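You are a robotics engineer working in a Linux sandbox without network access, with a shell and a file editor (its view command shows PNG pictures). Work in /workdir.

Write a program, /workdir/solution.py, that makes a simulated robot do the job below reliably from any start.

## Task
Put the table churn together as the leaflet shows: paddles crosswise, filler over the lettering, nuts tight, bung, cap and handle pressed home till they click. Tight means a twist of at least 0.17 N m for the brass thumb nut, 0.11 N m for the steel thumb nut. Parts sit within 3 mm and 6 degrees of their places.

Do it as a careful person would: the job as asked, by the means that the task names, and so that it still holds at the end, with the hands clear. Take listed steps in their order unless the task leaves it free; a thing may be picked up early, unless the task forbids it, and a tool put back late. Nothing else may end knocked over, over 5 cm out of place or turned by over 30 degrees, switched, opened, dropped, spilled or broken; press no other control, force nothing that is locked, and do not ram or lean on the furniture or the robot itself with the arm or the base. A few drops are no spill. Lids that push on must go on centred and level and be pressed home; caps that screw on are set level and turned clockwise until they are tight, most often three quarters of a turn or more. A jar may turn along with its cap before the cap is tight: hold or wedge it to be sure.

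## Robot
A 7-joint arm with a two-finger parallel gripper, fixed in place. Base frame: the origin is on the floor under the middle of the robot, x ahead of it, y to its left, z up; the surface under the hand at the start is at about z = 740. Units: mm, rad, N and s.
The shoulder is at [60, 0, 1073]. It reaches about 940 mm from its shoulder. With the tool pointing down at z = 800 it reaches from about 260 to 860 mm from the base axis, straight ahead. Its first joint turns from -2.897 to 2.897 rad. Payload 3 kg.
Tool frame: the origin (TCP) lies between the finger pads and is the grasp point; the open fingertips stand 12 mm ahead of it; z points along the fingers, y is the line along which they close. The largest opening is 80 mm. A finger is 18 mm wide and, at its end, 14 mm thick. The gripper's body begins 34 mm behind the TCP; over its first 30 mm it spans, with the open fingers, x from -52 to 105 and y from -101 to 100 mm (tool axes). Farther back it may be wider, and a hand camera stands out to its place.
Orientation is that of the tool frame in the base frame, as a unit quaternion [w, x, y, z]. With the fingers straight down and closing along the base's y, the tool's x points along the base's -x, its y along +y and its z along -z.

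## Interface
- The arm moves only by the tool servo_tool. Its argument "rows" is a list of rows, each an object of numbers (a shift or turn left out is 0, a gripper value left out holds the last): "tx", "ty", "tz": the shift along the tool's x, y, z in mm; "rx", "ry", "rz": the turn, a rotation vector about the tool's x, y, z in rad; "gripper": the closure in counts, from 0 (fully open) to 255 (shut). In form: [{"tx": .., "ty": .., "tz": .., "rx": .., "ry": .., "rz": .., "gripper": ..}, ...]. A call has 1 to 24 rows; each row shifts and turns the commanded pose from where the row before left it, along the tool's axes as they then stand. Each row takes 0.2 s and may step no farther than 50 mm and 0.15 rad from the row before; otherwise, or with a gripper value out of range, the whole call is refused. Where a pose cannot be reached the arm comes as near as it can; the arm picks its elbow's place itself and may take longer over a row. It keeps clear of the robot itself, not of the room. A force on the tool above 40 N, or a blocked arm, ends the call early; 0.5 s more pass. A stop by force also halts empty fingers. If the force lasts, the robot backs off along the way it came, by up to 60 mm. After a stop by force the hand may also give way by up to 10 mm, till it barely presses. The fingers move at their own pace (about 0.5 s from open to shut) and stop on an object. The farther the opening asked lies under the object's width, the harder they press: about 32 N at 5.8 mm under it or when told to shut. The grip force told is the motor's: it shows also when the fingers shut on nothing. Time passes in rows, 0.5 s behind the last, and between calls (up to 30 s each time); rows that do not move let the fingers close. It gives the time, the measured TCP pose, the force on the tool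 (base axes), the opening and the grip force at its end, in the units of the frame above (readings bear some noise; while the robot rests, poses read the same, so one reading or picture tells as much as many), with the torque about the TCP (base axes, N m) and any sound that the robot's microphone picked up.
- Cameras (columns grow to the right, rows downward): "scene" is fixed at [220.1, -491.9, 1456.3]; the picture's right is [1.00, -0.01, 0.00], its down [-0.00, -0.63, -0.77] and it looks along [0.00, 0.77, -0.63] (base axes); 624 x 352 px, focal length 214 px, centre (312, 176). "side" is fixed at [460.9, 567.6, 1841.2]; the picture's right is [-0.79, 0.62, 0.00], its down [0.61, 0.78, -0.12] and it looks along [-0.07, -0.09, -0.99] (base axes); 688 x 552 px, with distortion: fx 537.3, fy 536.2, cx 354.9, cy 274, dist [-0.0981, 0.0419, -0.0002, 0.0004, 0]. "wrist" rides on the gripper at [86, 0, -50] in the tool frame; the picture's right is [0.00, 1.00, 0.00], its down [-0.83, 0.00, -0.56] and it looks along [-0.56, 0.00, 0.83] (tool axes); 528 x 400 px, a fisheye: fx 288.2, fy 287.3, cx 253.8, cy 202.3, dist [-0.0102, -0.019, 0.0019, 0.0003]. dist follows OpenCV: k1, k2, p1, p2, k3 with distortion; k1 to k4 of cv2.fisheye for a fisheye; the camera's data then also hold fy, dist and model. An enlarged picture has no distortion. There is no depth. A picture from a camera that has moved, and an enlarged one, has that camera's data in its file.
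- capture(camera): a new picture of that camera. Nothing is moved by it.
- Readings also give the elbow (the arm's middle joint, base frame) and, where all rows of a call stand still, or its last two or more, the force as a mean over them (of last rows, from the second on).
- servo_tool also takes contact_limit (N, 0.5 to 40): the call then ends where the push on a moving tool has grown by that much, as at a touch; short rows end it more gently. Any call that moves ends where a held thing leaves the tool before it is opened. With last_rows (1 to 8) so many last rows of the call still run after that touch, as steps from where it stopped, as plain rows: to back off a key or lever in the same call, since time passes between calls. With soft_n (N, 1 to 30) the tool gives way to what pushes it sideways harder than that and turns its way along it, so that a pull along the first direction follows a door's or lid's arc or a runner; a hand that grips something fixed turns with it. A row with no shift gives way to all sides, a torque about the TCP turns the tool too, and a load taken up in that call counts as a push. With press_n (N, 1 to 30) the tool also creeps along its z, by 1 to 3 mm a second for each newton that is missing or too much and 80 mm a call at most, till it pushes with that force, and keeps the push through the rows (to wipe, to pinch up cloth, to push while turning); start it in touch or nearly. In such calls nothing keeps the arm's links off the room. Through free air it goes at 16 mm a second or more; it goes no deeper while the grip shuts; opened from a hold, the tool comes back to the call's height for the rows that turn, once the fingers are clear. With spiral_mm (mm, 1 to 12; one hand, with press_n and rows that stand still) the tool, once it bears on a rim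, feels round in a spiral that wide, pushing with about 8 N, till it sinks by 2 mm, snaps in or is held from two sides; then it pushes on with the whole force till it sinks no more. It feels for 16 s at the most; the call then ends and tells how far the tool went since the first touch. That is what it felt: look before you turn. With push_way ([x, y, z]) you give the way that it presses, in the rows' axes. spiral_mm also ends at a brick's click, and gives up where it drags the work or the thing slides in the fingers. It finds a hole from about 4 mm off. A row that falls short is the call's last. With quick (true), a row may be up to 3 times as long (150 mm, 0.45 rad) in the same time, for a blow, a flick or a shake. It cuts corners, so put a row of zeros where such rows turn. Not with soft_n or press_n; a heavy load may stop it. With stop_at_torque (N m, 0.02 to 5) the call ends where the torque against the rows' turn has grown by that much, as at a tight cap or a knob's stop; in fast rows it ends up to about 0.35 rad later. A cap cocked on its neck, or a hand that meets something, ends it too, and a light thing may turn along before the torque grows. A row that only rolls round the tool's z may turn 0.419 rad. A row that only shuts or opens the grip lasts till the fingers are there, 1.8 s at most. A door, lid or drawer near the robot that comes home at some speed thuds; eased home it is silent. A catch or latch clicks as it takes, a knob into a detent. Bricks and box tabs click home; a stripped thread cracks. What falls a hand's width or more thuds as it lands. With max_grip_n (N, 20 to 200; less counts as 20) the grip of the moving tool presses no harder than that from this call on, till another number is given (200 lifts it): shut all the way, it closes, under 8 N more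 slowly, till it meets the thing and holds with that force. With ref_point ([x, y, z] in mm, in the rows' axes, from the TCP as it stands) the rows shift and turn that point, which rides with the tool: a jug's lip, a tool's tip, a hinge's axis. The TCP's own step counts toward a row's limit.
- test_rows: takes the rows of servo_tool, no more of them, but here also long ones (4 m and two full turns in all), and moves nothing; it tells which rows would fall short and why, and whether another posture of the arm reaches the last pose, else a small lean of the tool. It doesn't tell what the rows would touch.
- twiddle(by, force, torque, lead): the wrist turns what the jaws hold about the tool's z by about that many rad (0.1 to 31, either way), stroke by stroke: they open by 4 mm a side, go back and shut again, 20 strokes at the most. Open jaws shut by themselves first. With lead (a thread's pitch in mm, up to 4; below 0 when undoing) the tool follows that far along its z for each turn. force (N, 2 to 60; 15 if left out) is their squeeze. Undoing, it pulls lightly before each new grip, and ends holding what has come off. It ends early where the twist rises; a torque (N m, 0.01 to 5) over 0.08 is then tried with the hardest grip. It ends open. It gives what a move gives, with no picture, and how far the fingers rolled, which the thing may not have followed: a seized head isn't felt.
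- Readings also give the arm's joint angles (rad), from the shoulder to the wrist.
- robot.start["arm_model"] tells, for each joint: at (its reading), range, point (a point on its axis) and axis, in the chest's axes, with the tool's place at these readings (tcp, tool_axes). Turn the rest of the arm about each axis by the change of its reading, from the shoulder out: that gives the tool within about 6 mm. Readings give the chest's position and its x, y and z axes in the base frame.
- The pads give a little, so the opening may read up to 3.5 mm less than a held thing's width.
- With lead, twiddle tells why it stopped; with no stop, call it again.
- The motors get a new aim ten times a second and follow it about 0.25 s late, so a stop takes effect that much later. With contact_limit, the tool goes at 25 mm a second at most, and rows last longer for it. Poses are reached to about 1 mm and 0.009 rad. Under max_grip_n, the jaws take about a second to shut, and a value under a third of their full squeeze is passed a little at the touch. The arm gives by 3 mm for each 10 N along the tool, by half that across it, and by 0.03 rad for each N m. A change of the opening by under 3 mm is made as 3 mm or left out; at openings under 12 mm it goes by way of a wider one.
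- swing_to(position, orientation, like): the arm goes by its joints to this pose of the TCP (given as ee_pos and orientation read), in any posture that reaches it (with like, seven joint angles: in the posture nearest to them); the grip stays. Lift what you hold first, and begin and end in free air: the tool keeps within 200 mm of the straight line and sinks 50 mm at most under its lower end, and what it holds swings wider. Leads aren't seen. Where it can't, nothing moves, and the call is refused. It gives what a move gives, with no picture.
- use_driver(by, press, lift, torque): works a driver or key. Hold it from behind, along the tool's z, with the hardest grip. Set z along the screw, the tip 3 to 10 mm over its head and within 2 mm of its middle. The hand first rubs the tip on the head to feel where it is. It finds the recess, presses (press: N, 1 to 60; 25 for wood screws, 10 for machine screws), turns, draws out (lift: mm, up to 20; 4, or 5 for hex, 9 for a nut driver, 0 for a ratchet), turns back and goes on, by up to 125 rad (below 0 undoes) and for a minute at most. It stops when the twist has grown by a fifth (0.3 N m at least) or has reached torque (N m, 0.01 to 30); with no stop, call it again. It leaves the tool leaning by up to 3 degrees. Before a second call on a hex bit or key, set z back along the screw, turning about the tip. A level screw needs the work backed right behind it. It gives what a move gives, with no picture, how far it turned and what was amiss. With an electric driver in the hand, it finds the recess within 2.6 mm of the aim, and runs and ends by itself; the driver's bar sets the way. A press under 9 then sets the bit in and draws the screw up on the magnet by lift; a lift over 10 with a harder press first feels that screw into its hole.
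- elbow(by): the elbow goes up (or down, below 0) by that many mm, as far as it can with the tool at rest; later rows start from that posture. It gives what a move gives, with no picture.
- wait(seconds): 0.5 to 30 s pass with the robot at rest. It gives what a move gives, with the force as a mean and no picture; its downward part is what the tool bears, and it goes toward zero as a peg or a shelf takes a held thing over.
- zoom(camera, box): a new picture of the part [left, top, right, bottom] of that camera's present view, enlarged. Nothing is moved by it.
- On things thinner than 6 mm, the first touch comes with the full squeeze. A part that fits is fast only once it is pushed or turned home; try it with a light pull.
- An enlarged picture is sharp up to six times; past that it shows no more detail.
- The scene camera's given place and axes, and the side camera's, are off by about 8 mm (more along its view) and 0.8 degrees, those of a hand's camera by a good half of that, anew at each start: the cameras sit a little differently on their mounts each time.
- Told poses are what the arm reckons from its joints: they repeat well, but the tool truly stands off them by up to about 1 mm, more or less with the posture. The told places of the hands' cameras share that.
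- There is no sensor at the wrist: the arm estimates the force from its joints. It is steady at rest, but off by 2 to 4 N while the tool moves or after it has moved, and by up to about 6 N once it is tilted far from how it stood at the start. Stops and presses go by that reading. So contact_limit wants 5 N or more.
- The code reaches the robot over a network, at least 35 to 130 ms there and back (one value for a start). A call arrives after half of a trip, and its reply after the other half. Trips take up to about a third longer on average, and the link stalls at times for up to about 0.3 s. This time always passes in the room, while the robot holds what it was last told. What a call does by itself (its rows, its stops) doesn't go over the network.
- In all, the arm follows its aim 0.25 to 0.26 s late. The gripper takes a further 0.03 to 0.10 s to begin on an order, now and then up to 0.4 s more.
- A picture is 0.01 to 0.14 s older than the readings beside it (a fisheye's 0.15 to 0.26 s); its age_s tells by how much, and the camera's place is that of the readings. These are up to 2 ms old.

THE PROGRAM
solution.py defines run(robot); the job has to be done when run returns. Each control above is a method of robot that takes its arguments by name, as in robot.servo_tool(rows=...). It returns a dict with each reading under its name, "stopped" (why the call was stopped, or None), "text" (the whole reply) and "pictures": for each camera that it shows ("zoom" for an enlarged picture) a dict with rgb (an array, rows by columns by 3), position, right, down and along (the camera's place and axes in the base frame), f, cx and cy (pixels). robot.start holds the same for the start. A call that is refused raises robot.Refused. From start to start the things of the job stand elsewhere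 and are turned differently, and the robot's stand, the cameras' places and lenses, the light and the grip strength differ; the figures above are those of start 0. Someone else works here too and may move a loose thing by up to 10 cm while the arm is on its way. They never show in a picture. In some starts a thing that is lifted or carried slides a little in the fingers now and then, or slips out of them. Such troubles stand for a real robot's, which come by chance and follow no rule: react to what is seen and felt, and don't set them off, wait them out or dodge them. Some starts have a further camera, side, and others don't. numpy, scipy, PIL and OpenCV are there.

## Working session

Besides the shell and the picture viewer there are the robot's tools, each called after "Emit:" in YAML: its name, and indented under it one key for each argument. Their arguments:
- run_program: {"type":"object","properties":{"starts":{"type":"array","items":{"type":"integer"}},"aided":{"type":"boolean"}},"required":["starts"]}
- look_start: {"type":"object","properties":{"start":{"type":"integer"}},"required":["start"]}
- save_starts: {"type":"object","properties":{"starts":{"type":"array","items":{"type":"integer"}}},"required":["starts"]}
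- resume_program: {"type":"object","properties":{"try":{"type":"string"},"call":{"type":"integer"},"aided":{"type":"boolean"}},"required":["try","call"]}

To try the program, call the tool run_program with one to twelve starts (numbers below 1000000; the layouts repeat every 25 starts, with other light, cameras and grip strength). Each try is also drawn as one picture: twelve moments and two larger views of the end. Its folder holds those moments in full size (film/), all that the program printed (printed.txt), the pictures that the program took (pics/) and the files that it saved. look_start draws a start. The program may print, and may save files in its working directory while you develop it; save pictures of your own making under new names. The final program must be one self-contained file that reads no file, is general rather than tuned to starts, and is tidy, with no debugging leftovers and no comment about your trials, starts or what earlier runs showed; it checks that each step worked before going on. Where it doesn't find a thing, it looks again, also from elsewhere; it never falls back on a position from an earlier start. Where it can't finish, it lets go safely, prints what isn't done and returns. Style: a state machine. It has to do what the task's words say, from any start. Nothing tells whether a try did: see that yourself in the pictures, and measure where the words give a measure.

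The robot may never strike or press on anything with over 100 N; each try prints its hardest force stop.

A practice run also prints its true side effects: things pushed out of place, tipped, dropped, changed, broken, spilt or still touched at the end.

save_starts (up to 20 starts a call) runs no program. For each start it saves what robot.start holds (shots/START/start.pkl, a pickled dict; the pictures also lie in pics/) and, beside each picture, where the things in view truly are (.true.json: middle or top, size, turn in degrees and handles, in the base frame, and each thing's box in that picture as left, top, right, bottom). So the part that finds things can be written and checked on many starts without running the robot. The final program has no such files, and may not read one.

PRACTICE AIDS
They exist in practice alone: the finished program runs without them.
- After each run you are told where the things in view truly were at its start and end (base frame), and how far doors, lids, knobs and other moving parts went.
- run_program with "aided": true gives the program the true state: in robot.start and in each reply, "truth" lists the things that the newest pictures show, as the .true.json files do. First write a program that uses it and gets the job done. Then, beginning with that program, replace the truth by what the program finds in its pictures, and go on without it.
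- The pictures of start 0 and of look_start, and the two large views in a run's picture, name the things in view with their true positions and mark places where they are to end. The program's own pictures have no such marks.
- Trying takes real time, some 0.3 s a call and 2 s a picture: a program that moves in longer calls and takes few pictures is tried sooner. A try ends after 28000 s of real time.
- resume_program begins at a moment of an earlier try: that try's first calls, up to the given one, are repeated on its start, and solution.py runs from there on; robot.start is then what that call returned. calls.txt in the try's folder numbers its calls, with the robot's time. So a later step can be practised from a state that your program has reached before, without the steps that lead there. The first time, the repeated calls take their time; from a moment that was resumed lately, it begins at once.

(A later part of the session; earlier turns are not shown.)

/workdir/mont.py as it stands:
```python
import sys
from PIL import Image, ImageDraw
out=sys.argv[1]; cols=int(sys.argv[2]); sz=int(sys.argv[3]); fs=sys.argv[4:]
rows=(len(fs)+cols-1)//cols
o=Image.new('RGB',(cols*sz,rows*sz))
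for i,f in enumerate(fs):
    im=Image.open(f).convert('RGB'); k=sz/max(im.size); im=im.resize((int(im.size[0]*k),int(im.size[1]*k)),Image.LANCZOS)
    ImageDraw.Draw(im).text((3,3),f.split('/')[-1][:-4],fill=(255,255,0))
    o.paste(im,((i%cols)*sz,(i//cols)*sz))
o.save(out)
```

Emit:
run_program:
  starts: [2,8,10,17,18,19]
  aided: true

```text
start 2: the program ran to its end; ended at 1838 s after 789 calls; force stops 0; side effects: none; picture: runs/029_start2/film.png
truly, at the start (base frame, mm): churn crock middle [542.0, 436.0, 804.0], turned 44.0 degrees; churn spindle middle [472.0, 614.0, 821.0], turned -51.0 degrees; churn paddle middle [218.0, 624.0, 752.0], turned -112.0 degrees; churn paddle middle [385.0, 745.0, 752.0], turned 111.0 degrees; paddle collar middle [405.0, 305.0, 747.0], turned 98.0 degrees; churn lid middle [852.0, 279.0, 767.0], turned -76.0 degrees; churn pinion middle [402.0, 646.0, 750.0], turned -21.0 degrees; crank wheel middle [672.0, 193.0, 760.0], turned 172.0 degrees; brass thumb nut middle [353.0, 535.0, 747.0], turned -157.0 degrees; brass thumb nut middle [369.0, 458.0, 747.0], turned -82.0 degrees; spindle cap middle [616.0, 532.0, 748.0], turned -99.0 degrees; steel thumb nut middle [530.0, 212.0, 746.0], turned 0.0 degrees; crank handle middle [636.0, 322.0, 750.0], turned -19.0 degrees; filler bung middle [285.0, 506.0, 752.0], turned -68.0 degrees
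truly, at the end (base frame, mm): churn crock middle [490.0, 400.0, 804.0], turned 43.0 degrees; churn spindle middle [491.0, 400.0, 824.0], turned -136.0 degrees; churn paddle middle [491.0, 400.0, 782.0], turned -135.0 degrees; churn paddle middle [490.0, 400.0, 820.0], turned 136.0 degrees; paddle collar middle [491.0, 400.0, 801.0], turned 98.0 degrees; churn lid middle [490.0, 400.0, 867.0], turned 43.0 degrees; churn pinion middle [490.0, 400.0, 872.0], turned -46.0 degrees; crank wheel middle [459.0, 434.0, 882.0], turned -80.0 degrees; brass thumb nut middle [433.0, 347.0, 859.0], turned -130.0 degrees; brass thumb nut middle [548.0, 452.0, 859.0], turned -111.0 degrees; spindle cap middle [491.0, 400.0, 897.0], turned -58.0 degrees; steel thumb nut middle [459.0, 434.0, 889.0], turned 48.0 degrees; crank handle middle [463.0, 407.0, 907.0], turned -171.0 degrees; filler bung middle [516.0, 373.0, 852.0], turned -25.0 degrees; spindle holder middle [476.0, 615.0, 749.0], turned -66.0 degrees; table churn leaflet middle [706.0, 643.0, 873.0], turned -49.0 degrees
#336 second brass nut: row 4: the held thing left the tool
#789 The churn is put together. wall=2368 rss=354

start 8: the program ran to its end; ended at 1293 s after 619 calls; force stops 0; side effects: none; picture: runs/029_start8/film.png
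truly, at the start (base frame, mm): churn crock middle [551.0, 570.0, 804.0], turned 57.0 degrees; churn spindle middle [442.0, 691.0, 821.0], turned -9.0 degrees; churn paddle middle [381.0, 623.0, 752.0], turned -47.0 degrees; churn paddle middle [364.0, 790.0, 752.0], turned -117.0 degrees; paddle collar middle [643.0, 376.0, 747.0], turned -68.0 degrees; churn lid middle [792.0, 327.0, 767.0], turned 118.0 degrees; churn pinion middle [304.0, 622.0, 750.0], turned 70.0 degrees; crank wheel middle [819.0, 87.0, 760.0], turned -23.0 degrees; brass thumb nut middle [533.0, 344.0, 747.0], turned 162.0 degrees; brass thumb nut middle [408.0, 483.0, 747.0], turned 75.0 degrees; spindle cap middle [206.0, 637.0, 748.0], turned -146.0 degrees; steel thumb nut middle [643.0, 312.0, 746.0], turned 170.0 degrees; crank handle middle [659.0, 202.0, 750.0], turned -170.0 degrees; filler bung middle [466.0, 358.0, 752.0], turned -130.0 degrees
truly, at the end (base frame, mm): churn crock middle [522.0, 534.0, 804.0], turned 57.0 degrees; churn spindle middle [445.0, 686.0, 821.0], turned 4.0 degrees; churn paddle middle [381.0, 623.0, 752.0], turned -47.0 degrees; churn paddle middle [364.0, 790.0, 752.0], turned -117.0 degrees; paddle collar middle [643.0, 376.0, 747.0], turned -68.0 degrees; churn lid middle [792.0, 327.0, 767.0], turned 118.0 degrees; churn pinion middle [304.0, 622.0, 750.0], turned 70.0 degrees; crank wheel middle [819.0, 87.0, 760.0], turned -23.0 degrees; brass thumb nut middle [533.0, 344.0, 747.0], turned 162.0 degrees; brass thumb nut middle [408.0, 483.0, 747.0], turned 75.0 degrees; spindle cap middle [206.0, 637.0, 748.0], turned -146.0 degrees; steel thumb nut middle [643.0, 312.0, 746.0], turned 170.0 degrees; crank handle middle [659.0, 202.0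, 750.0], turned -170.0 degrees; filler bung middle [466.0, 358.0, 752.0], turned -130.0 degrees; spindle holder middle [443.0, 696.0, 749.0], turned -24.0 degrees; table churn leaflet middle [806.0, 657.0, 873.0], turned -50.0 degrees
#315 spindle: there is no way to take the part and mount it
#368 spindle: not found: spindle
#417 spindle: there is no way to take the part and mount it
#466 spindle: there is no way to take the part and mount it
#516 spindle: there is no way to take the part and mount it
#566 spindle: there is no way to take the part and mount it
#616 spindle: there is no way to take the part and mount it
#619 Not done: spindle, first paddle, collar, second paddle, lid, first brass nut, second brass nut, bung, pinion,  wall=1172 rss=330

start 10: the program ran to its end; ended at 1708 s after 756 calls; force stops 1, the hardest at 40 N; side effects: none; picture: runs/029_start10/film.png
truly, at the start (base frame, mm): churn crock middle [570.0, 362.0, 804.0], turned -77.0 degrees; churn spindle middle [529.0, 568.0, 821.0], turned -24.0 degrees; churn paddle middle [328.0, 613.0, 752.0], turned 53.0 degrees; churn paddle middle [274.0, 466.0, 752.0], turned 36.0 degrees; paddle collar middle [452.0, 239.0, 747.0], turned -170.0 degrees; churn lid middle [723.0, 193.0, 767.0], turned 146.0 degrees; churn pinion middle [333.0, 538.0, 750.0], turned 49.0 degrees; crank wheel middle [762.0, 6.0, 760.0], turned 16.0 degrees; brass thumb nut middle [496.0, 214.0, 747.0], turned 160.0 degrees; brass thumb nut middle [843.0, 280.0, 747.0], turned -14.0 degrees; spindle cap middle [375.0, 427.0, 748.0], turned -152.0 degrees; steel thumb nut middle [708.0, 471.0, 746.0], turned -143.0 degrees; crank handle middle [616.0, 72.0, 750.0], turned 153.0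 degrees; filler bung middle [388.0, 292.0, 752.0], turned 62.0 degrees
truly, at the end (base frame, mm): churn crock middle [531.0, 340.0, 804.0], turned -85.0 degrees; churn spindle middle [530.0, 340.0, 824.0], turned 8.0 degrees; churn paddle middle [530.0, 340.0, 820.0], turned 10.0 degrees; churn paddle middle [530.0, 340.0, 782.0], turned 99.0 degrees; paddle collar middle [531.0, 340.0, 801.0], turned -174.0 degrees; churn lid middle [531.0, 340.0, 867.0], turned -85.0 degrees; churn pinion middle [530.0, 340.0, 872.0], turned 8.0 degrees; crank wheel middle [576.0, 345.0, 882.0], turned 149.0 degrees; brass thumb nut middle [537.0, 262.0, 859.0], turned -151.0 degrees; brass thumb nut middle [524.0, 418.0, 859.0], turned -5.0 degrees; spindle cap middle [530.0, 340.0, 897.0], turned -176.0 degrees; steel thumb nut middle [577.0, 345.0, 889.0], turned 150.0 degrees; crank handle middle [553.0, 359.0, 907.0], turned 121.0 degrees; filler bung middle [494.0, 337.0, 852.0], turned 7.0 degrees; spindle holder middle [532.0, 571.0, 749.0], turned -39.0 degrees; table churn leaflet middle [797.0, 597.0, 873.0], turned -42.0 degrees
#671 handle: row 5: the held thing left the tool
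#756 The churn is put together. wall=2224 rss=335

start 17: the program ran to its end; ended at 1571 s after 688 calls; force stops 0; side effects: none; picture: runs/029_start17/film.png
truly, at the start (base frame, mm): churn crock middle [593.0, 382.0, 804.0], turned -42.0 degrees; churn spindle middle [602.0, 579.0, 821.0], turned -57.0 degrees; churn paddle middle [515.0, 499.0, 752.0], turned 52.0 degrees; churn paddle middle [246.0, 642.0, 752.0], turned 24.0 degrees; paddle collar middle [623.0, 173.0, 747.0], turned 130.0 degrees; churn lid middle [843.0, 311.0, 767.0], turned -33.0 degrees; churn pinion middle [676.0, 460.0, 750.0], turned 106.0 degrees; crank wheel middle [697.0, 107.0, 760.0], turned -152.0 degrees; brass thumb nut middle [449.0, 295.0, 747.0], turned -65.0 degrees; brass thumb nut middle [865.0, 126.0, 747.0], turned -111.0 degrees; spindle cap middle [402.0, 698.0, 748.0], turned 143.0 degrees; steel thumb nut middle [712.0, 266.0, 746.0], turned -83.0 degrees; crank handle middle [726.0, 5.0, 750.0], turned -165.0 degrees; filler bung middle [565.0, 188.0, 752.0], turned -164.0 degrees
truly, at the end (base frame, mm): churn crock middle [590.0, 383.0, 804.0], turned -42.0 degrees; churn spindle middle [590.0, 383.0, 824.0], turned -130.0 degrees; churn paddle middle [590.0, 383.0, 820.0], turned 48.0 degrees; churn paddle middle [590.0, 383.0, 782.0], turned 139.0 degrees; paddle collar middle [589.0, 383.0, 801.0], turned 137.0 degrees; churn lid middle [590.0, 384.0, 867.0], turned -42.0 degrees; churn pinion middle [590.0, 383.0, 872.0], turned -40.0 degrees; crank wheel middle [620.0, 417.0, 882.0], turned -105.0 degrees; brass thumb nut middle [648.0, 331.0, 859.0], turned 13.0 degrees; brass thumb nut middle [532.0, 435.0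, 859.0], turned -9.0 degrees; spindle cap middle [590.0, 383.0, 897.0], turned 116.0 degrees; steel thumb nut middle [621.0, 418.0, 889.0], turned -115.0 degrees; crank handle middle [614.0, 391.0, 907.0], turned -63.0 degrees; filler bung middle [565.0, 356.0, 852.0], turned -161.0 degrees; spindle holder middle [605.0, 581.0, 749.0], turned -72.0 degrees; table churn leaflet middle [821.0, 621.0, 873.0], turned -46.0 degrees
#688 The churn is put together. wall=1978 rss=352

start 18: the program ran to its end; ended at 1608 s after 727 calls; force stops 8, the hardest at 121 N; side effects: churn cap is still touched; picture: runs/029_start18/film.png
truly, at the start (base frame, mm): churn crock middle [542.0, 341.0, 804.0], turned -36.0 degrees; churn spindle middle [462.0, 481.0, 821.0], turned -55.0 degrees; churn paddle middle [279.0, 706.0, 752.0], turned -165.0 degrees; churn paddle middle [571.0, 483.0, 752.0], turned -40.0 degrees; paddle collar middle [356.0, 299.0, 747.0], turned 126.0 degrees; churn lid middle [715.0, 38.0, 767.0], turned 141.0 degrees; churn pinion middle [280.0, 431.0, 750.0], turned 28.0 degrees; crank wheel middle [623.0, 190.0, 760.0], turned -109.0 degrees; brass thumb nut middle [479.0, 704.0, 747.0], turned 1.0 degrees; brass thumb nut middle [712.0, 387.0, 747.0], turned 177.0 degrees; spindle cap middle [475.0, 254.0, 748.0], turned -154.0 degrees; steel thumb nut middle [534.0, 155.0, 746.0], turned 134.0 degrees; crank handle middle [567.0, 85.0, 750.0], turned 41.0 degrees; filler bung middle [534.0, 572.0, 752.0], turned -28.0 degrees; spindle holder middle [466.0, 482.0, 749.0], turned -70.0 degrees
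truly, at the end (base frame, mm): churn crock middle [319.0, 510.0, 804.0], turned -11.0 degrees; churn spindle middle [321.0, 512.0, 829.0], turned -101.0 degrees; churn paddle middle [321.0, 512.0, 825.0], turned -101.0 degrees; churn paddle middle [320.0, 510.0, 787.0], turned -11.0 degrees; paddle collar middle [320.0, 511.0, 806.0], turned 132.0 degrees; churn lid middle [319.0, 511.0, 867.0], turned -11.0 degrees; churn pinion middle [323.0, 513.0, 872.0], turned -11.0 degrees; crank wheel middle [623.0, 190.0, 760.0], turned -109.0 degrees; brass thumb nut middle [242.0, 525.0, 859.0], turned 63.0 degrees; brass thumb nut middle [396.0, 495.0, 859.0], turned -72.0 degrees; spindle cap middle [324.0, 514.0, 902.0], turned -121.0 degrees; steel thumb nut middle [534.0, 155.0, 746.0], turned 134.0 degrees; crank handle middle [567.0, 85.0, 750.0], turned 41.0 degrees; filler bung middle [312.0, 474.0, 852.0], turned -9.0 degrees; spindle holder middle [466.0, 482.0, 749.0], turned -70.0 degrees
#701 cap: row 6: the force on the tool passed its limit at 46 N (the readings are from after the stop)
#705 cap: row 6: the force on the tool passed its limit at 48 N (the readings are from after the stop)
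#709 cap: row 6: the force on the tool passed its limit at 40 N (the readings are from after the stop)
#712 cap: row 6: the force on the tool passed its limit at 53 N (the readings are from after the stop)
#716 cap: row 6: the force on the tool passed its limit at 57 N (the readings are from after the stop)
#720 cap: row 6: the force on the tool passed its limit at 42 N (the readings are from after the stop)
#723 cap: row 6: the force on the tool passed its limit at 121 N (the readings are from after the stop)
#727 Not done: cap, wheel, steel nut, handle. wall=1923 rss=334

start 19: the program ran to its end; ended at 1637 s after 705 calls; force stops 0; side effects: none; picture: runs/029_start19/film.png
truly, at the start (base frame, mm): churn crock middle [574.0, 325.0, 804.0], turned 53.0 degrees; churn spindle middle [502.0, 458.0, 821.0], turned -11.0 degrees; churn paddle middle [457.0, 678.0, 752.0], turned 105.0 degrees; churn paddle middle [325.0, 474.0, 752.0], turned -62.0 degrees; paddle collar middle [362.0, 395.0, 747.0], turned -128.0 degrees; churn lid middle [798.0, 226.0, 767.0], turned 71.0 degrees; churn pinion middle [661.0, 512.0, 750.0], turned -126.0 degrees; crank wheel middle [693.0, 93.0, 760.0], turned -160.0 degrees; brass thumb nut middle [365.0, 527.0, 747.0], turned 45.0 degrees; brass thumb nut middle [749.0, -19.0, 747.0], turned -132.0 degrees; spindle cap middle [221.0, 450.0, 748.0], turned 163.0 degrees; steel thumb nut middle [608.0, 133.0, 746.0], turned 176.0 degrees; crank handle middle [544.0, 154.0, 750.0], turned 30.0 degrees; filler bung middle [414.0, 296.0, 752.0], turned -151.0 degrees
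truly, at the end (base frame, mm): churn crock middle [569.0, 327.0, 804.0], turned 50.0 degrees; churn spindle middle [569.0, 327.0, 824.0], turned -40.0 degrees; churn paddle middle [569.0, 328.0, 820.0], turned 141.0 degrees; churn paddle middle [569.0, 327.0, 782.0], turned -130.0 degrees; paddle collar middle [568.0, 327.0, 801.0], turned -155.0 degrees; churn lid middle [569.0, 327.0, 867.0], turned 50.0 degrees; churn pinion middle [569.0, 327.0, 872.0], turned -40.0 degrees; crank wheel middle [533.0, 356.0, 882.0], turned -75.0 degrees; brass thumb nut middle [619.0, 387.0, 859.0], turned 7.0 degrees; brass thumb nut middle [519.0, 268.0, 859.0], turned -146.0 degrees; spindle cap middle [569.0, 327.0, 897.0], turned 122.0 degrees; steel thumb nut middle [533.0, 356.0, 889.0], turned -111.0 degrees; crank handle middle [540.0, 329.0, 907.0], turned -42.0 degrees; filler bung middle [597.0, 304.0, 853.0], turned 155.0 degrees; spindle holder middle [504.0, 461.0, 749.0], turned -26.0 degrees; table churn leaflet middle [774.0, 601.0, 873.0], turned -43.0 degrees
#364 second brass nut: the nut was not turned: the grip shut on nothing
#534 wheel: the part does not go on
#705 The churn is put together. wall=2171 rss=329
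```

```bash
cd /workdir; awk '/\[cap\]/{f=1} f' runs/029_start18/log.txt | cut -c1-215 | sed 's/ (the readings are from after the stop); the commanded pose is now the measured one//' | head -75
```

```text
== restage [cap] call 522 t=1198 wall=1416
   #523 servo_tool  [169] p=[565.3, 339.2, 982.2] F=[-0.4, -0.5, 0.2] M=[0.08, 0.05, 0.14] w=26.7  
   fit#526 cap 0.67 [474.34 253.19 740.42] yaw 0.0 tilt 0.0 (0.1s)
   #529 servo_tool  [255] p=[474.3, 252.2, 755.6] F=[-0.2, -1.3, 1.1] M=[0.23, 0.07, 0.18] w=17.3  
   fit#534 cap 0.52 [660.13  29.64 769.94] yaw -22.6 tilt 0.5 (0.1s)
   held True [ -2.51  -0.07 -15.2 ] yaw -50.0 tilt 13.5 rot [ 0.001 -0.008 -0.   ] moved [-0.38 -0.69  0.28]
   #536 servo_tool {'contact_limit': 5}  p=[658.7, 30.0, 755.6] F=[-1.4, -0.3, 0.3] M=[0.15, -0.04, 0.18] w=17.3  stopped in row 11: TOUCH
   #538 servo_tool  [169] p=[658.6, 30.1, 756.6] F=[-0.9, -0.4, 0.1] M=[0.16, -0.01, 0.14] w=27.2  
== pick [cap] call 540 t=1234 wall=1447
   #541 servo_tool  [169] p=[653.1, 27.0, 811.0] F=[-0.6, -0.6, -0.7] M=[0.27, -0.06, 0.08] w=27.2  
   fit#544 cap 0.73 [658.88  31.33 740.47] yaw -22.6 tilt 0.0 (0.1s)
   #547 servo_tool  [255] p=[658.7, 31.6, 755.9] F=[-0.9, -1.9, -0.3] M=[0.4, -0.02, 0.07] w=17.1  
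== mount [cap] call 548 t=1246 wall=1456
   fit#553 cap 0.70 [516.38 356.28 916.48] yaw 9.1 tilt 0.5 (0.1s)
   held True [  0.49  -0.14 -15.62] yaw -45.1 tilt 0.6 rot [ 0.002 -0.006 -0.   ] moved [-0.37  0.22  0.2 ]
   fit#551 lid 0.58 [541.43 339.17 839.74] yaw -35.8 tilt 0.1 (0.3s)
   fit#551 spindle 0.57 [541.51 338.04 747.19] yaw -34.5 tilt 0.4 (0.8s)
   #558 servo_tool {'contact_limit': 7.0}  p=[542.0, 339.9, 905.6] F=[-0.6, 0.2, 1.6] M=[0.16, 0.1, 0.11] w=17.1  stopped in row 18: TOUCH
   proud [0.3 1.2 0.8]
   #559 servo_tool {'contact_limit': 14.0}  p=[542.8, 339.8, 905.5] F=[-0.6, -0.3, 3.0] M=[0.16, 0.14, 0.15] w=17.1  stopped in row 12: TOUCH
   #560 servo_tool {'contact_limit': 20.0}  p=[544.1, 340.9, 904.2] F=[-0.4, -0.5, 1.7] M=[0.21, 0.12, 0.1] w=17.1 {'heard': 'snap'} stopped in row 16: TOUCH
   #561 servo_tool  [169] p=[544.1, 340.8, 904.1] F=[-0.2, -0.6, 0.6] M=[0.22, 0.12, 0.1] w=27.0  
== secure [cap] call 562 t=1275 wall=1509
== check [cap] call 562 t=1275 wall=1509
   fit#565 lid 0.69 [541.05 339.56 839.81] yaw -35.7 tilt 0.0 (0.3s)
   fit#567 cap 0.73 [544.16 341.08 889.2 ] yaw 10.6 tilt 1.7 (0.2s)
   check cap [2.85 1.17 1.96] yaw 0.0 tilt 1.3
   fit#571 cap 0.72 [544.16 341.27 888.78] yaw 10.6 tilt 2.0 (0.2s)
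   check cap [2.88 1.36 1.54] yaw 0.0 tilt 1.7
   fit#577 cap 0.73 [544.25 340.95 888.86] yaw 10.6 tilt 1.8 (0.2s)
   check cap [2.91 1.04 1.62] yaw 0.0 tilt 1.4
cap: the cap is not seen at its place
== recover [cap] call 579 t=1310 wall=1537
   #580 wait {'seconds': 1.5}  p=[519.8, 340.0, 1002.7] F=[-0.6, 0.1, -0.2] M=[0.15, 0.14, 0.1] w=27.0  
   #581 servo_tool  [169] p=[519.8, 340.0, 1002.7] F=[-0.4, 0.1, -0.1] M=[0.15, 0.16, 0.1] w=27.0  
== rework [cap] call 582 t=1314 wall=1539
   fit#585 lid 0.70 [541.38 339.33 839.75] yaw -35.7 tilt 0.0 (0.3s)
   fit#587 cap 0.72 [544.44 341.18 889.02] yaw 10.6 tilt 1.8 (0.2s)
   check cap [2.86 1.51 1.84] yaw 0.0 tilt 1.5
   fit#591 cap 0.69 [544.15 341.25 888.98] yaw 10.6 tilt 2.2 (0.2s)
   check cap [2.6  1.63 1.81] yaw 0.0 tilt 1.8
   fit#597 cap 0.69 [544.37 341.08 888.91] yaw 10.6 tilt 1.4 (0.2s)
   check cap [2.78 1.42 1.74] yaw 0.0 tilt 1.0
== secure [cap] call 599 t=1348 wall=1565
== check [cap] call 599 t=1348 wall=1565
   fit#602 lid 0.69 [541.37 339.52 839.53] yaw -35.7 tilt 0.0 (0.3s)
   fit#604 cap 0.75 [544.38 341.11 889.16] yaw 10.6 tilt 2.0 (0.2s)
   check cap [2.75 1.27 2.2 ] yaw 0.0 tilt 1.6
   fit#608 cap 0.64 [544.3  341.26 889.01] yaw 10.6 tilt 1.9 (0.2s)
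   check cap [2.71 1.43 2.05] yaw 0.0 tilt 1.5
   fit#614 cap 0.64 [544.08 340.98 889.03] yaw 10.6 tilt 2.1 (0.2s)
   check cap [2.44 1.19 2.07] yaw 0.0 tilt 1.6
cap: the cap is not seen at its place
== recover [cap] call 616 t=1385 wall=1597
   #617 wait {'seconds': 1.5}  p=[529.6, 322.1, 1003.2] F=[-0.2, -0.2, 0.2] M=[0.04, 0.11, 0.14] w=27.0  
   #618 servo_tool  [169] p=[529.6, 322.1, 1003.2] F=[-0.3, -0.1, 0.2] M=[0.03, 0.1, 0.15] w=27.0  
== rework [cap] call 619 t=1390 wall=1600
   fit#622 lid 0.71 [540.73 339.38 839.95] yaw -35.7 tilt 0.0 (0.3s)
   fit#624 cap 0.65 [544.11 341.4  889.33] yaw 10.6 tilt 2.1 (0.2s)
   check cap [3.18 1.61 1.96] yaw 0.0 tilt 1.6
   fit#631 cap 0.64 [544.07 341.11 889.04] yaw 10.6 tilt 2.0 (0.2s)
   check cap [3.09 1.33 1.67] yaw 0.0 tilt 1.6
   fit#635 cap 0.76 [544.15 341.17 888.84] yaw 10.6 tilt 2.0 (0.2s)
   check cap [3.18 1.37 1.46] yaw 0.0 tilt 1.6
== secure [cap] call 637 t=1429 wall=1630
== check [cap] call 637 t=1429 wall=1630
   fit#641 lid 0.66 [540.78 339.69 839.9 ] yaw -35.7 tilt 0.0 (0.3s)
   fit#646 cap 0.75 [544.46 340.96 888.69] yaw 10.6 tilt 1.5 (0.2s)
   check cap [3.35 0.81 1.36] yaw 0.0 tilt 1.1
   fit#652 cap 0.68 [544.25 341.24 888.9 ] yaw 10.6 tilt 1.7 (0.2s)
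   check cap [3.19 1.12 1.58] yaw 0.0 tilt 1.4
   fit#657 cap 0.67 [544.18 341.11 888.71] yaw 10.6 tilt 2.1 (0.2s)
   check cap [3.1  1.   1.39] yaw 0.0 tilt 1.7
cap: the cap is not seen at its place
== recover [cap] call 660 t=1473 wall=1663
```

```bash
cd /workdir; cut -c1-200 runs/029_start8/log.txt | sed -n 17,62p
```

```text
== pick [spindle] call 92 t=188 wall=185
   #93 servo_tool  [194] p=[511.6, 522.3, 1006.6] F=[-1.1, -0.4, -0.1] M=[0.06, -0.19, -0.25] w=19.0  
   fit#96 spindle holder 0.65 [444.19 694.75 739.68] yaw 65.7 tilt 0.0 (0.1s)
   fit#96 spindle 0.64 [444.24 694.75 744.55] yaw 81.0 tilt 3.3 (2.5s)
   #99 servo_tool  [255] p=[441.2, 688.3, 872.1] F=[-1.1, -0.3, 0.7] M=[0.02, -0.09, -0.12] w=10.0  
   #100 servo_tool   p=[440.6, 687.4, 901.9] F=[-1.1, 0.6, 0.9] M=[-0.15, -0.33, -0.22] w=0.0  stopped in row 7: the held thing left the tool; the commanded pose is now the measured one
spindle: a move was stopped: stopped in row 7: the held thing left the tool; the commanded pose is now the measured one
== recover [spindle] call 100 t=203 wall=200
   #101 wait {'seconds': 1.5}  p=[440.6, 687.4, 901.8] F=[-1.3, 0.2, 0.4] M=[-0.14, -0.35, -0.19] w=0.0  
   #102 servo_tool  [194] p=[440.6, 687.4, 901.8] F=[-1.1, 0.2, 0.5] M=[-0.16, -0.32, -0.19] w=19.0  
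== survey [spindle] call 103 t=209 wall=205
   #104 servo_tool  [0] p=[440.6, 686.7, 1000.6] F=[-1.0, 1.2, -0.4] M=[-0.11, -0.23, -0.4] w=80.0  
   #106 swing_to {'q': [1.34, 0.152, -0.073, 1.944, -0.562, 1.225, -1.124]}  p=[312.2, 513.1, 1055.2] F=[0.1, -0.7, 0.4] M=[0.07, 0.1, -0.26] w=80.0  
   fit#132 crock 0.74 [522.34 533.8  740.47] yaw 57.3 tilt 0.0 (0.2s)
   fit#135 spindle holder 0.63 [444.44 695.59 740.22] yaw 66.2 tilt 0.0 (0.2s)
   fit#135 spindle 0.31 [444.56 695.35 744.84] yaw 93.6 tilt 4.2 (2.5s)
   fit#141 spindle 0.14 [520.84 533.55 748.05] yaw 117.1 tilt 5.5 (3.0s)
   patch#146 A=1352 [865. 454.] ('churn lid', 147) [ 0.01  0.01 -0.07] spindle=0.36/t1.6 1.5s
   patch#148 A=1304 [611. 757.] ('spindle holder', 179) [ 0.01  0.01 -0.22] spindle=0.23/t1.6 1.5s
== shift_churn [spindle] call 148 t=297 wall=282
   fit#151 crock 0.72 [522.75 533.61 740.44] yaw 57.3 tilt 0.0 (0.2s)
spindle: there is no way to take the part and mount it
== recover [spindle] call 151 t=304 wall=289
   #152 wait {'seconds': 1.5}  p=[499.5, 547.7, 1006.4] F=[-0.6, 0.1, -0.7] M=[-0.08, -0.11, -0.05] w=80.0  
   #153 servo_tool  [0] p=[499.5, 547.7, 1006.4] F=[-0.6, 0.2, -0.8] M=[-0.1, -0.12, -0.04] w=80.0  
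== survey [spindle] call 154 t=310 wall=293
   #155 servo_tool  [0] p=[499.5, 547.7, 1006.4] F=[-0.8, 0.3, -0.5] M=[-0.1, -0.12, -0.05] w=80.0  
   #157 swing_to {'q': [1.253, 0.15, -0.159, 1.95, -0.546, 1.215, -1.134]}  p=[394.5, 463.5, 1055.8] F=[-1.2, -0.3, 1.0] M=[0.02, -0.11, -0.05] w=80.0  
   fit#185 crock 0.71 [521.96 534.08 740.37] yaw 57.4 tilt 0.0 (0.2s)
   fit#187 spindle holder 0.42 [444.46 695.52 740.5 ] yaw 66.3 tilt 0.0 (0.2s)
   fit#192 spindle 0.14 [520.09 536.12 747.99] yaw 55.8 tilt 4.5 (3.5s)
   patch#197 A=852 [864. 448.] ('churn lid', 141) [ 0.01  0.01 -0.05] spindle=0.35/t1.6 1.6s
   patch#200 A=1112 [611. 753.] ('spindle holder', 178) [0.02 0.02 0.12] spindle=0.26/t1.6 1.6s
spindle: not found: spindle
== recover [spindle] call 200 t=396 wall=369
   #201 wait {'seconds': 1.5}  p=[647.6, 554.7, 972.1] F=[-0.7, 0.4, -0.2] M=[0.16, 0.07, -0.28] w=80.0  
   #202 servo_tool  [0] p=[647.6, 554.7, 972.1] F=[-0.7, 0.2, -0.4] M=[0.17, 0.07, -0.28] w=80.0  
== survey [spindle] call 203 t=403 wall=374
   #204 servo_tool  [0] p=[647.9, 554.8, 1000.0] F=[-0.7, 0.6, -0.2] M=[0.08, 0.18, -0.27] w=80.0  
   #206 swing_to {'q': [1.107, 0.152, -0.15, 1.946, -0.55, 1.218, -1.131]}  p=[455.9, 412.6, 1055.2] F=[-0.8, 0.1, 0.1] M=[0.26, 0.03, -0.22] w=80.0  
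   fit#231 crock 0.72 [522.17 533.44 740.12] yaw 57.4 tilt 0.0 (0.2s)
   fit#236 spindle holder 0.51 [443.92 695.09 739.57] yaw 66.4 tilt 0.0 (0.2s)
   fit#236 spindle 0.33 [442.22 694.57 743.61] yaw 92.1 tilt 6.5 (2.8s)
   fit#242 spindle 0.13 [520.96 534.95 747.59] yaw 77.6 tilt 4.0 (3.1s)
   patch#248 A=1412 [867. 452.] ('churn lid', 146) [ 0.02  0.01 -0.07] spindle=0.39/t1.6 1.4s
   patch#250 A=1228 [608. 755.] ('spindle holder', 176) [0.02 0.02 0.07] spindle=0.27/t1.6 1.5s
```

View /workdir/runs/029_start18/film.png

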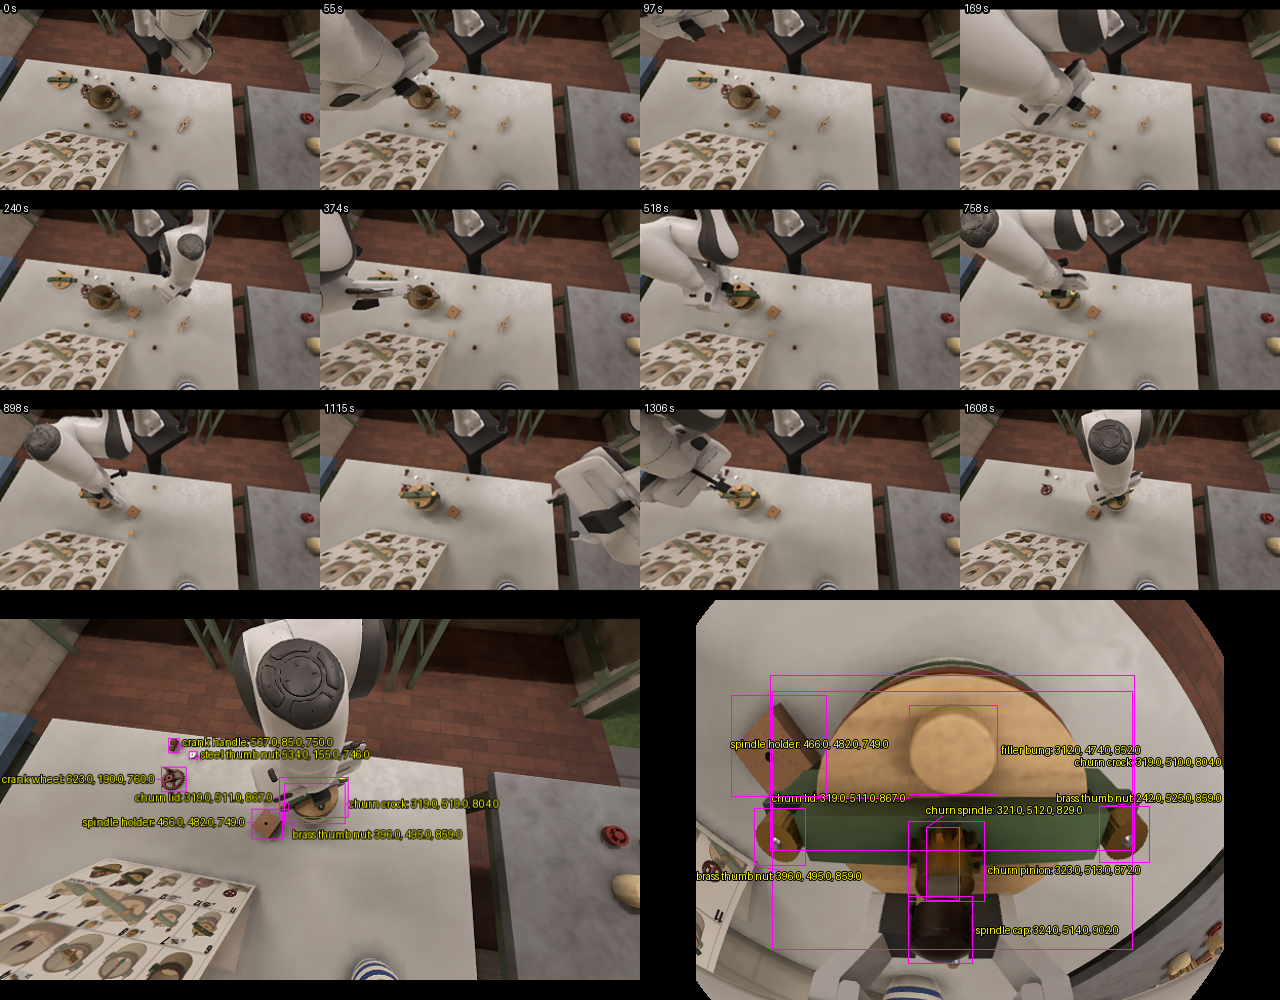

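```bash
cd /workdir; awk '/call 660/{f=1} f' runs/029_start18/log.txt | grep -v "fit#\|check " | cut -c1-130 | sed -n 4,22p; echo --10; grep -n -B6 -A3 "passed its limit" runs/029_start10/log.txt | cut -c1-200; echo --19; grep -B22 -A12 "wheel: the part" runs/029_start19/log.txt | cut -c1-200;  grep -B9 "nut: the nut was not" runs/029_start19/log.txt | cut -c1-230
```

```text
== rework [cap] call 663 t=1478 wall=1666
== pick [cap] call 684 t=1524 wall=1700
   #685 servo_tool  [169] p=[541.7, 317.5, 1003.0] F=[-0.1, -1.5, -0.5] M=[0.25, 0.15, 0.14] w=27.0  
   #691 servo_tool  [255] p=[544.8, 341.1, 904.7] F=[-0.1, -0.5, 0.8] M=[0.17, 0.1, 0.13] w=17.1  
== mount [cap] call 692 t=1537 wall=1716
   held True [  0.15  -0.   -16.18] yaw -45.1 tilt 0.9 rot [ 0.005 -0.018 -0.   ] moved [-0.02 -0.38  0.25]
cap: the churn is not where it was seen
== recover [cap] call 697 t=1542 wall=1732
   #698 wait {'seconds': 1.5}  p=[517.1, 355.6, 933.0] F=[-0.6, -1.3, -18.0] M=[0.32, 0.03, 0.08] w=17.1  
   #701 servo_tool   p=[325.5, 522.8, 897.0] F=[-2.1, -2.7, -0.2] M=[0.2, 0.16, 0.08] w=17.9  stopped in row 6: the force on the t
cap: a move was stopped: stopped in row 6: the force on the tool passed its limit at 46 N (the readings are from after the stop); 
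== recover [cap] call 701 t=1551 wall=1763
   #702 wait {'seconds': 1.5}  p=[325.2, 522.5, 895.9] F=[-1.3, -0.5, -0.2] M=[0.27, 0.09, 0.09] w=17.9  
   #705 servo_tool   p=[326.2, 519.5, 900.3] F=[-2.2, -6.5, 0.1] M=[0.38, 0.16, 0.1] w=17.8  stopped in row 6: the force on the to
cap: a move was stopped: stopped in row 6: the force on the tool passed its limit at 48 N (the readings are from after the stop); 
== recover [cap] call 705 t=1560 wall=1796
   #706 wait {'seconds': 1.5}  p=[326.2, 519.5, 900.2] F=[-1.8, -6.4, 0.0] M=[0.34, 0.15, 0.1] w=17.8  
   #709 servo_tool   p=[322.9, 518.0, 907.0] F=[0.3, -0.4, 0.5] M=[0.19, 0.17, 0.05] w=17.8 {'heard': 'pop'} stopped in row 6: the
cap: a move was stopped: stopped in row 6: the force on the tool passed its limit at 40 N (the readings are from after the stop); 
--10
108-   #259 servo_tool {'contact_limit': 7.0}  p=[586.6, 285.4, 873.5] F=[0.5, 2.0, 0.8] M=[-0.29, 0.13, 0.02] w=21.7  stopped in row 18: TOUCH
109-   proud [-0.5 -0.7  0.1]
110-   #260 servo_tool  [155] p=[586.5, 285.4, 873.5] F=[0.6, 1.9, 0.1] M=[-0.25, 0.11, 0.0] w=31.6  
111-== secure [first brass nut] call 261 t=534 wall=583
112-   fit#264 lid 0.68 [569.19 362.06 839.98] yaw -76.7 tilt 0.0 (0.3s)
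113-   #265 servo_tool  [152] p=[565.1, 390.3, 1004.8] F=[-1.6, 1.5, -1.5] M=[-0.17, -0.22, -0.07] w=31.6  
114:   #269 servo_tool {'contact_limit': 5}  p=[587.3, 285.6, 874.1] F=[-0.1, 1.1, 0.6] M=[-0.09, 0.11, -0.02] w=31.6  stopped in row 6: the force on the tool passed its limit at 40 N (the readings ar
115-   #271 servo_tool  [255, 152] p=[587.6, 286.4, 875.0] F=[-0.5, 0.8, 0.9] M=[-0.06, -0.09, -0.16] w=31.9  
116-   #272 servo_tool  [255, 152] p=[586.5, 286.4, 875.7] F=[-0.7, 0.8, 0.3] M=[-0.19, -0.01, -0.08] w=32.5  
117-   #273 servo_tool  [255, 152] p=[586.9, 285.5, 875.5] F=[-0.8, 1.8, -0.2] M=[-0.19, -0.06, -0.07] w=32.5  
--19
   #498 servo_tool  [169] p=[575.3, 326.8, 903.5] F=[-5.6, 1.5, 0.5] M=[-0.37, -0.54, -0.05] w=27.1  
== secure [cap] call 499 t=1163 wall=1439
== check [cap] call 499 t=1163 wall=1439
   fit#502 lid 0.76 [574.05 323.56 839.46] yaw 52.0 tilt 0.0 (0.3s)
   fit#505 cap 0.73 [575.36 326.09 887.92] yaw -36.5 tilt 0.9 (0.2s)
   check cap [0.93 1.56 0.45] yaw 0.0 tilt 0.4
== pick [wheel] call 507 t=1175 wall=1448
   #508 servo_tool  [163] p=[580.0, 317.7, 992.8] F=[-2.6, 1.2, 1.5] M=[-0.31, -0.19, 0.0] w=27.1  
   fit#511 wheel 0.62 [692.47  92.67 739.61] yaw -160.1 tilt 0.0 (0.2s)
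   fit#511 wheel 0.49 [692.49  92.65 739.57] yaw -71.3 tilt 0.0 (0.1s)
   fit#511 wheel 0.48 [692.56  92.68 739.49] yaw 21.1 tilt 0.0 (0.0s)
   fit#511 wheel 0.50 [692.49  92.68 739.54] yaw 111.4 tilt 0.0 (0.0s)
   #514 servo_tool  [255] p=[692.7, 92.4, 762.1] F=[-6.3, 0.4, 0.5] M=[-0.32, -0.61, 0.05] w=18.3  
== mount [wheel] call 515 t=1190 wall=1460
   fit#521 wheel 0.63 [509.2  343.7  909.91] yaw -72.6 tilt 0.8 (0.1s)
   held True [  0.3   -0.12 -22.79] yaw -179.7 tilt 0.9 rot [-0.    -0.015  0.004] moved [-0.53 -0.43  0.3 ]
   fit#518 lid 0.70 [573.94 323.35 839.31] yaw 52.1 tilt 0.0 (0.4s)
   #527 servo_tool {'contact_limit': 7.0}  p=[537.4, 351.6, 888.5] F=[-3.7, -0.3, 0.8] M=[-0.23, -0.2, 0.04] w=18.1  stopped in row 18: TOUCH
   #529 servo_tool {'contact_limit': 7.0}  p=[537.5, 351.5, 888.4] F=[-3.7, 0.8, 0.2] M=[-0.29, -0.29, 0.06] w=18.1  stopped in row 8: TOUCH
   #531 servo_tool {'contact_limit': 7.0}  p=[537.3, 351.4, 888.2] F=[-4.9, -1.2, 1.5] M=[-0.19, -0.38, 0.04] w=18.1  stopped in row 9: TOUCH
   #533 servo_tool {'contact_limit': 7.0}  p=[537.5, 351.5, 888.3] F=[-6.4, 1.8, 3.5] M=[-0.44, -0.54, 0.0] w=18.1  stopped in row 8: TOUCH
   proud [-0.1 -0.1  8. ]
wheel: the part does not go on
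== recover [wheel] call 534 t=1228 wall=1533
   #535 wait {'seconds': 1.5}  p=[537.4, 351.5, 892.1] F=[-4.6, -0.4, 0.6] M=[-0.24, -0.44, -0.08] w=18.1  
   fit#539 wheel 0.62 [699.58  32.47 767.58] yaw -160.3 tilt 2.7 (0.1s)
   held True [  0.45  -0.04 -25.91] yaw -180.0 tilt 3.5 rot [-0.003 -0.047  0.004] moved [-0.15  0.08  3.12]
   #541 servo_tool {'contact_limit': 5}  p=[700.7, 32.4, 766.7] F=[-4.1, -1.0, 0.7] M=[-0.17, -0.46, 0.11] w=18.1  stopped in row 11: TOUCH
   #543 servo_tool  [163] p=[700.5, 32.4, 767.4] F=[-4.1, -1.0, 1.2] M=[-0.19, -0.45, 0.09] w=29.2  
   fit#548 lid 0.75 [574.13 323.54 839.39] yaw 52.1 tilt 0.0 (0.2s)
== pick [wheel] call 548 t=1257 wall=1564
   #549 servo_tool  [163] p=[590.5, 351.1, 990.3] F=[-2.8, 0.6, 2.0] M=[-0.09, -0.31, 0.24] w=29.2  
   fit#552 wheel 0.62 [699.73  32.36 739.62] yaw -159.8 tilt 0.0 (0.2s)
   fit#552 wheel 0.49 [699.76  32.36 739.56] yaw -71.2 tilt 0.0 (0.1s)
   fit#552 wheel 0.47 [699.8   32.38 739.54] yaw 21.2 tilt 0.0 (0.0s)
   #334 servo_tool  [255, 152] p=[525.5, 264.0, 874.7] F=[-1.8, 0.4, 0.1] M=[-0.16, -0.13, -0.04] w=32.3  
   #335 servo_tool  [255, 152] p=[525.3, 263.7, 875.2] F=[-3.1, 0.5, 1.2] M=[-0.06, -0.21, 0.0] w=32.5  
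   #336 servo_tool  [255, 152] p=[525.9, 263.8, 874.1] F=[-2.7, -2.0, 0.0] M=[0.03, -0.28, 0.04] w=32.5  
   #337 servo_tool  [255, 152] p=[524.7, 263.8, 875.3] F=[-3.5, 0.3, 0.1] M=[-0.08, -0.22, 0.06] w=32.8  
   #345 twiddle {'by': 2.0, 'force': 25.0, 'torque': 0.1955, 'lead': 0.05}  p=[525.3, 262.8, 875.1] F=[-2.6, 0.0, -0.3] M=[-0.12, -0.21, 0.06] w=34.4 {'fingers rolled': 0.035, 'strokes': 2} the twist at the wrist rose to the torqu
   fit#351 lid 0.71 [573.58 324.04 839.51] yaw 52.4 tilt 0.0 (0.3s)
   #352 servo_tool  [152] p=[604.7, 317.1, 990.6] F=[-2.7, 0.1, -1.6] M=[-0.01, -0.14, -0.14] w=31.7  
   #357 servo_tool {'contact_limit': 5}  p=[621.3, 385.3, 874.5] F=[-3.7, -0.9, 0.6] M=[0.02, -0.37, 0.01] w=31.7  stopped in row 6: TOUCH
   #364 twiddle {'by': 2.0, 'force': 25.0, 'torque': 0.1955, 'lead': 0.05}  p=[623.1, 384.6, 879.5] F=[-1.9, -0.4, 0.2] M=[-0.03, -0.18, -0.12] w=0.0 {'fingers rolled': 1.396, 'strokes': 2} the grip shut on nothing
second brass nut: the nut was not turned: the grip shut on nothing
```

```bash
cd /workdir; ls runs/029_start8/f01[3-9]*; ls runs/029_start8/f02[0-4]*; python3 mont.py /tmp/m.png 4 480 $(ls runs/029_start8/f013[5-9]_spindle.jpg runs/029_start8/f023[6-9]_spindle.jpg runs/029_start8/f018[7-9]_spindle.jpg | head -8)
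```

```text
runs/029_start8/f0132_crock.jpg
runs/029_start8/f0135_spindle.jpg
runs/029_start8/f0138_spindle.jpg
runs/029_start8/f0141_spindle.jpg
runs/029_start8/f0143_spindle.jpg
runs/029_start8/f0151_crock.jpg
runs/029_start8/f0185_crock.jpg
runs/029_start8/f0187_spindle.jpg
runs/029_start8/f0189_spindle.jpg
runs/029_start8/f0192_spindle.jpg
runs/029_start8/f0194_spindle.jpg
runs/029_start8/f0231_crock.jpg
runs/029_start8/f0236_spindle.jpg
runs/029_start8/f0239_spindle.jpg
runs/029_start8/f0242_spindle.jpg
runs/029_start8/f0244_spindle.jpg
```

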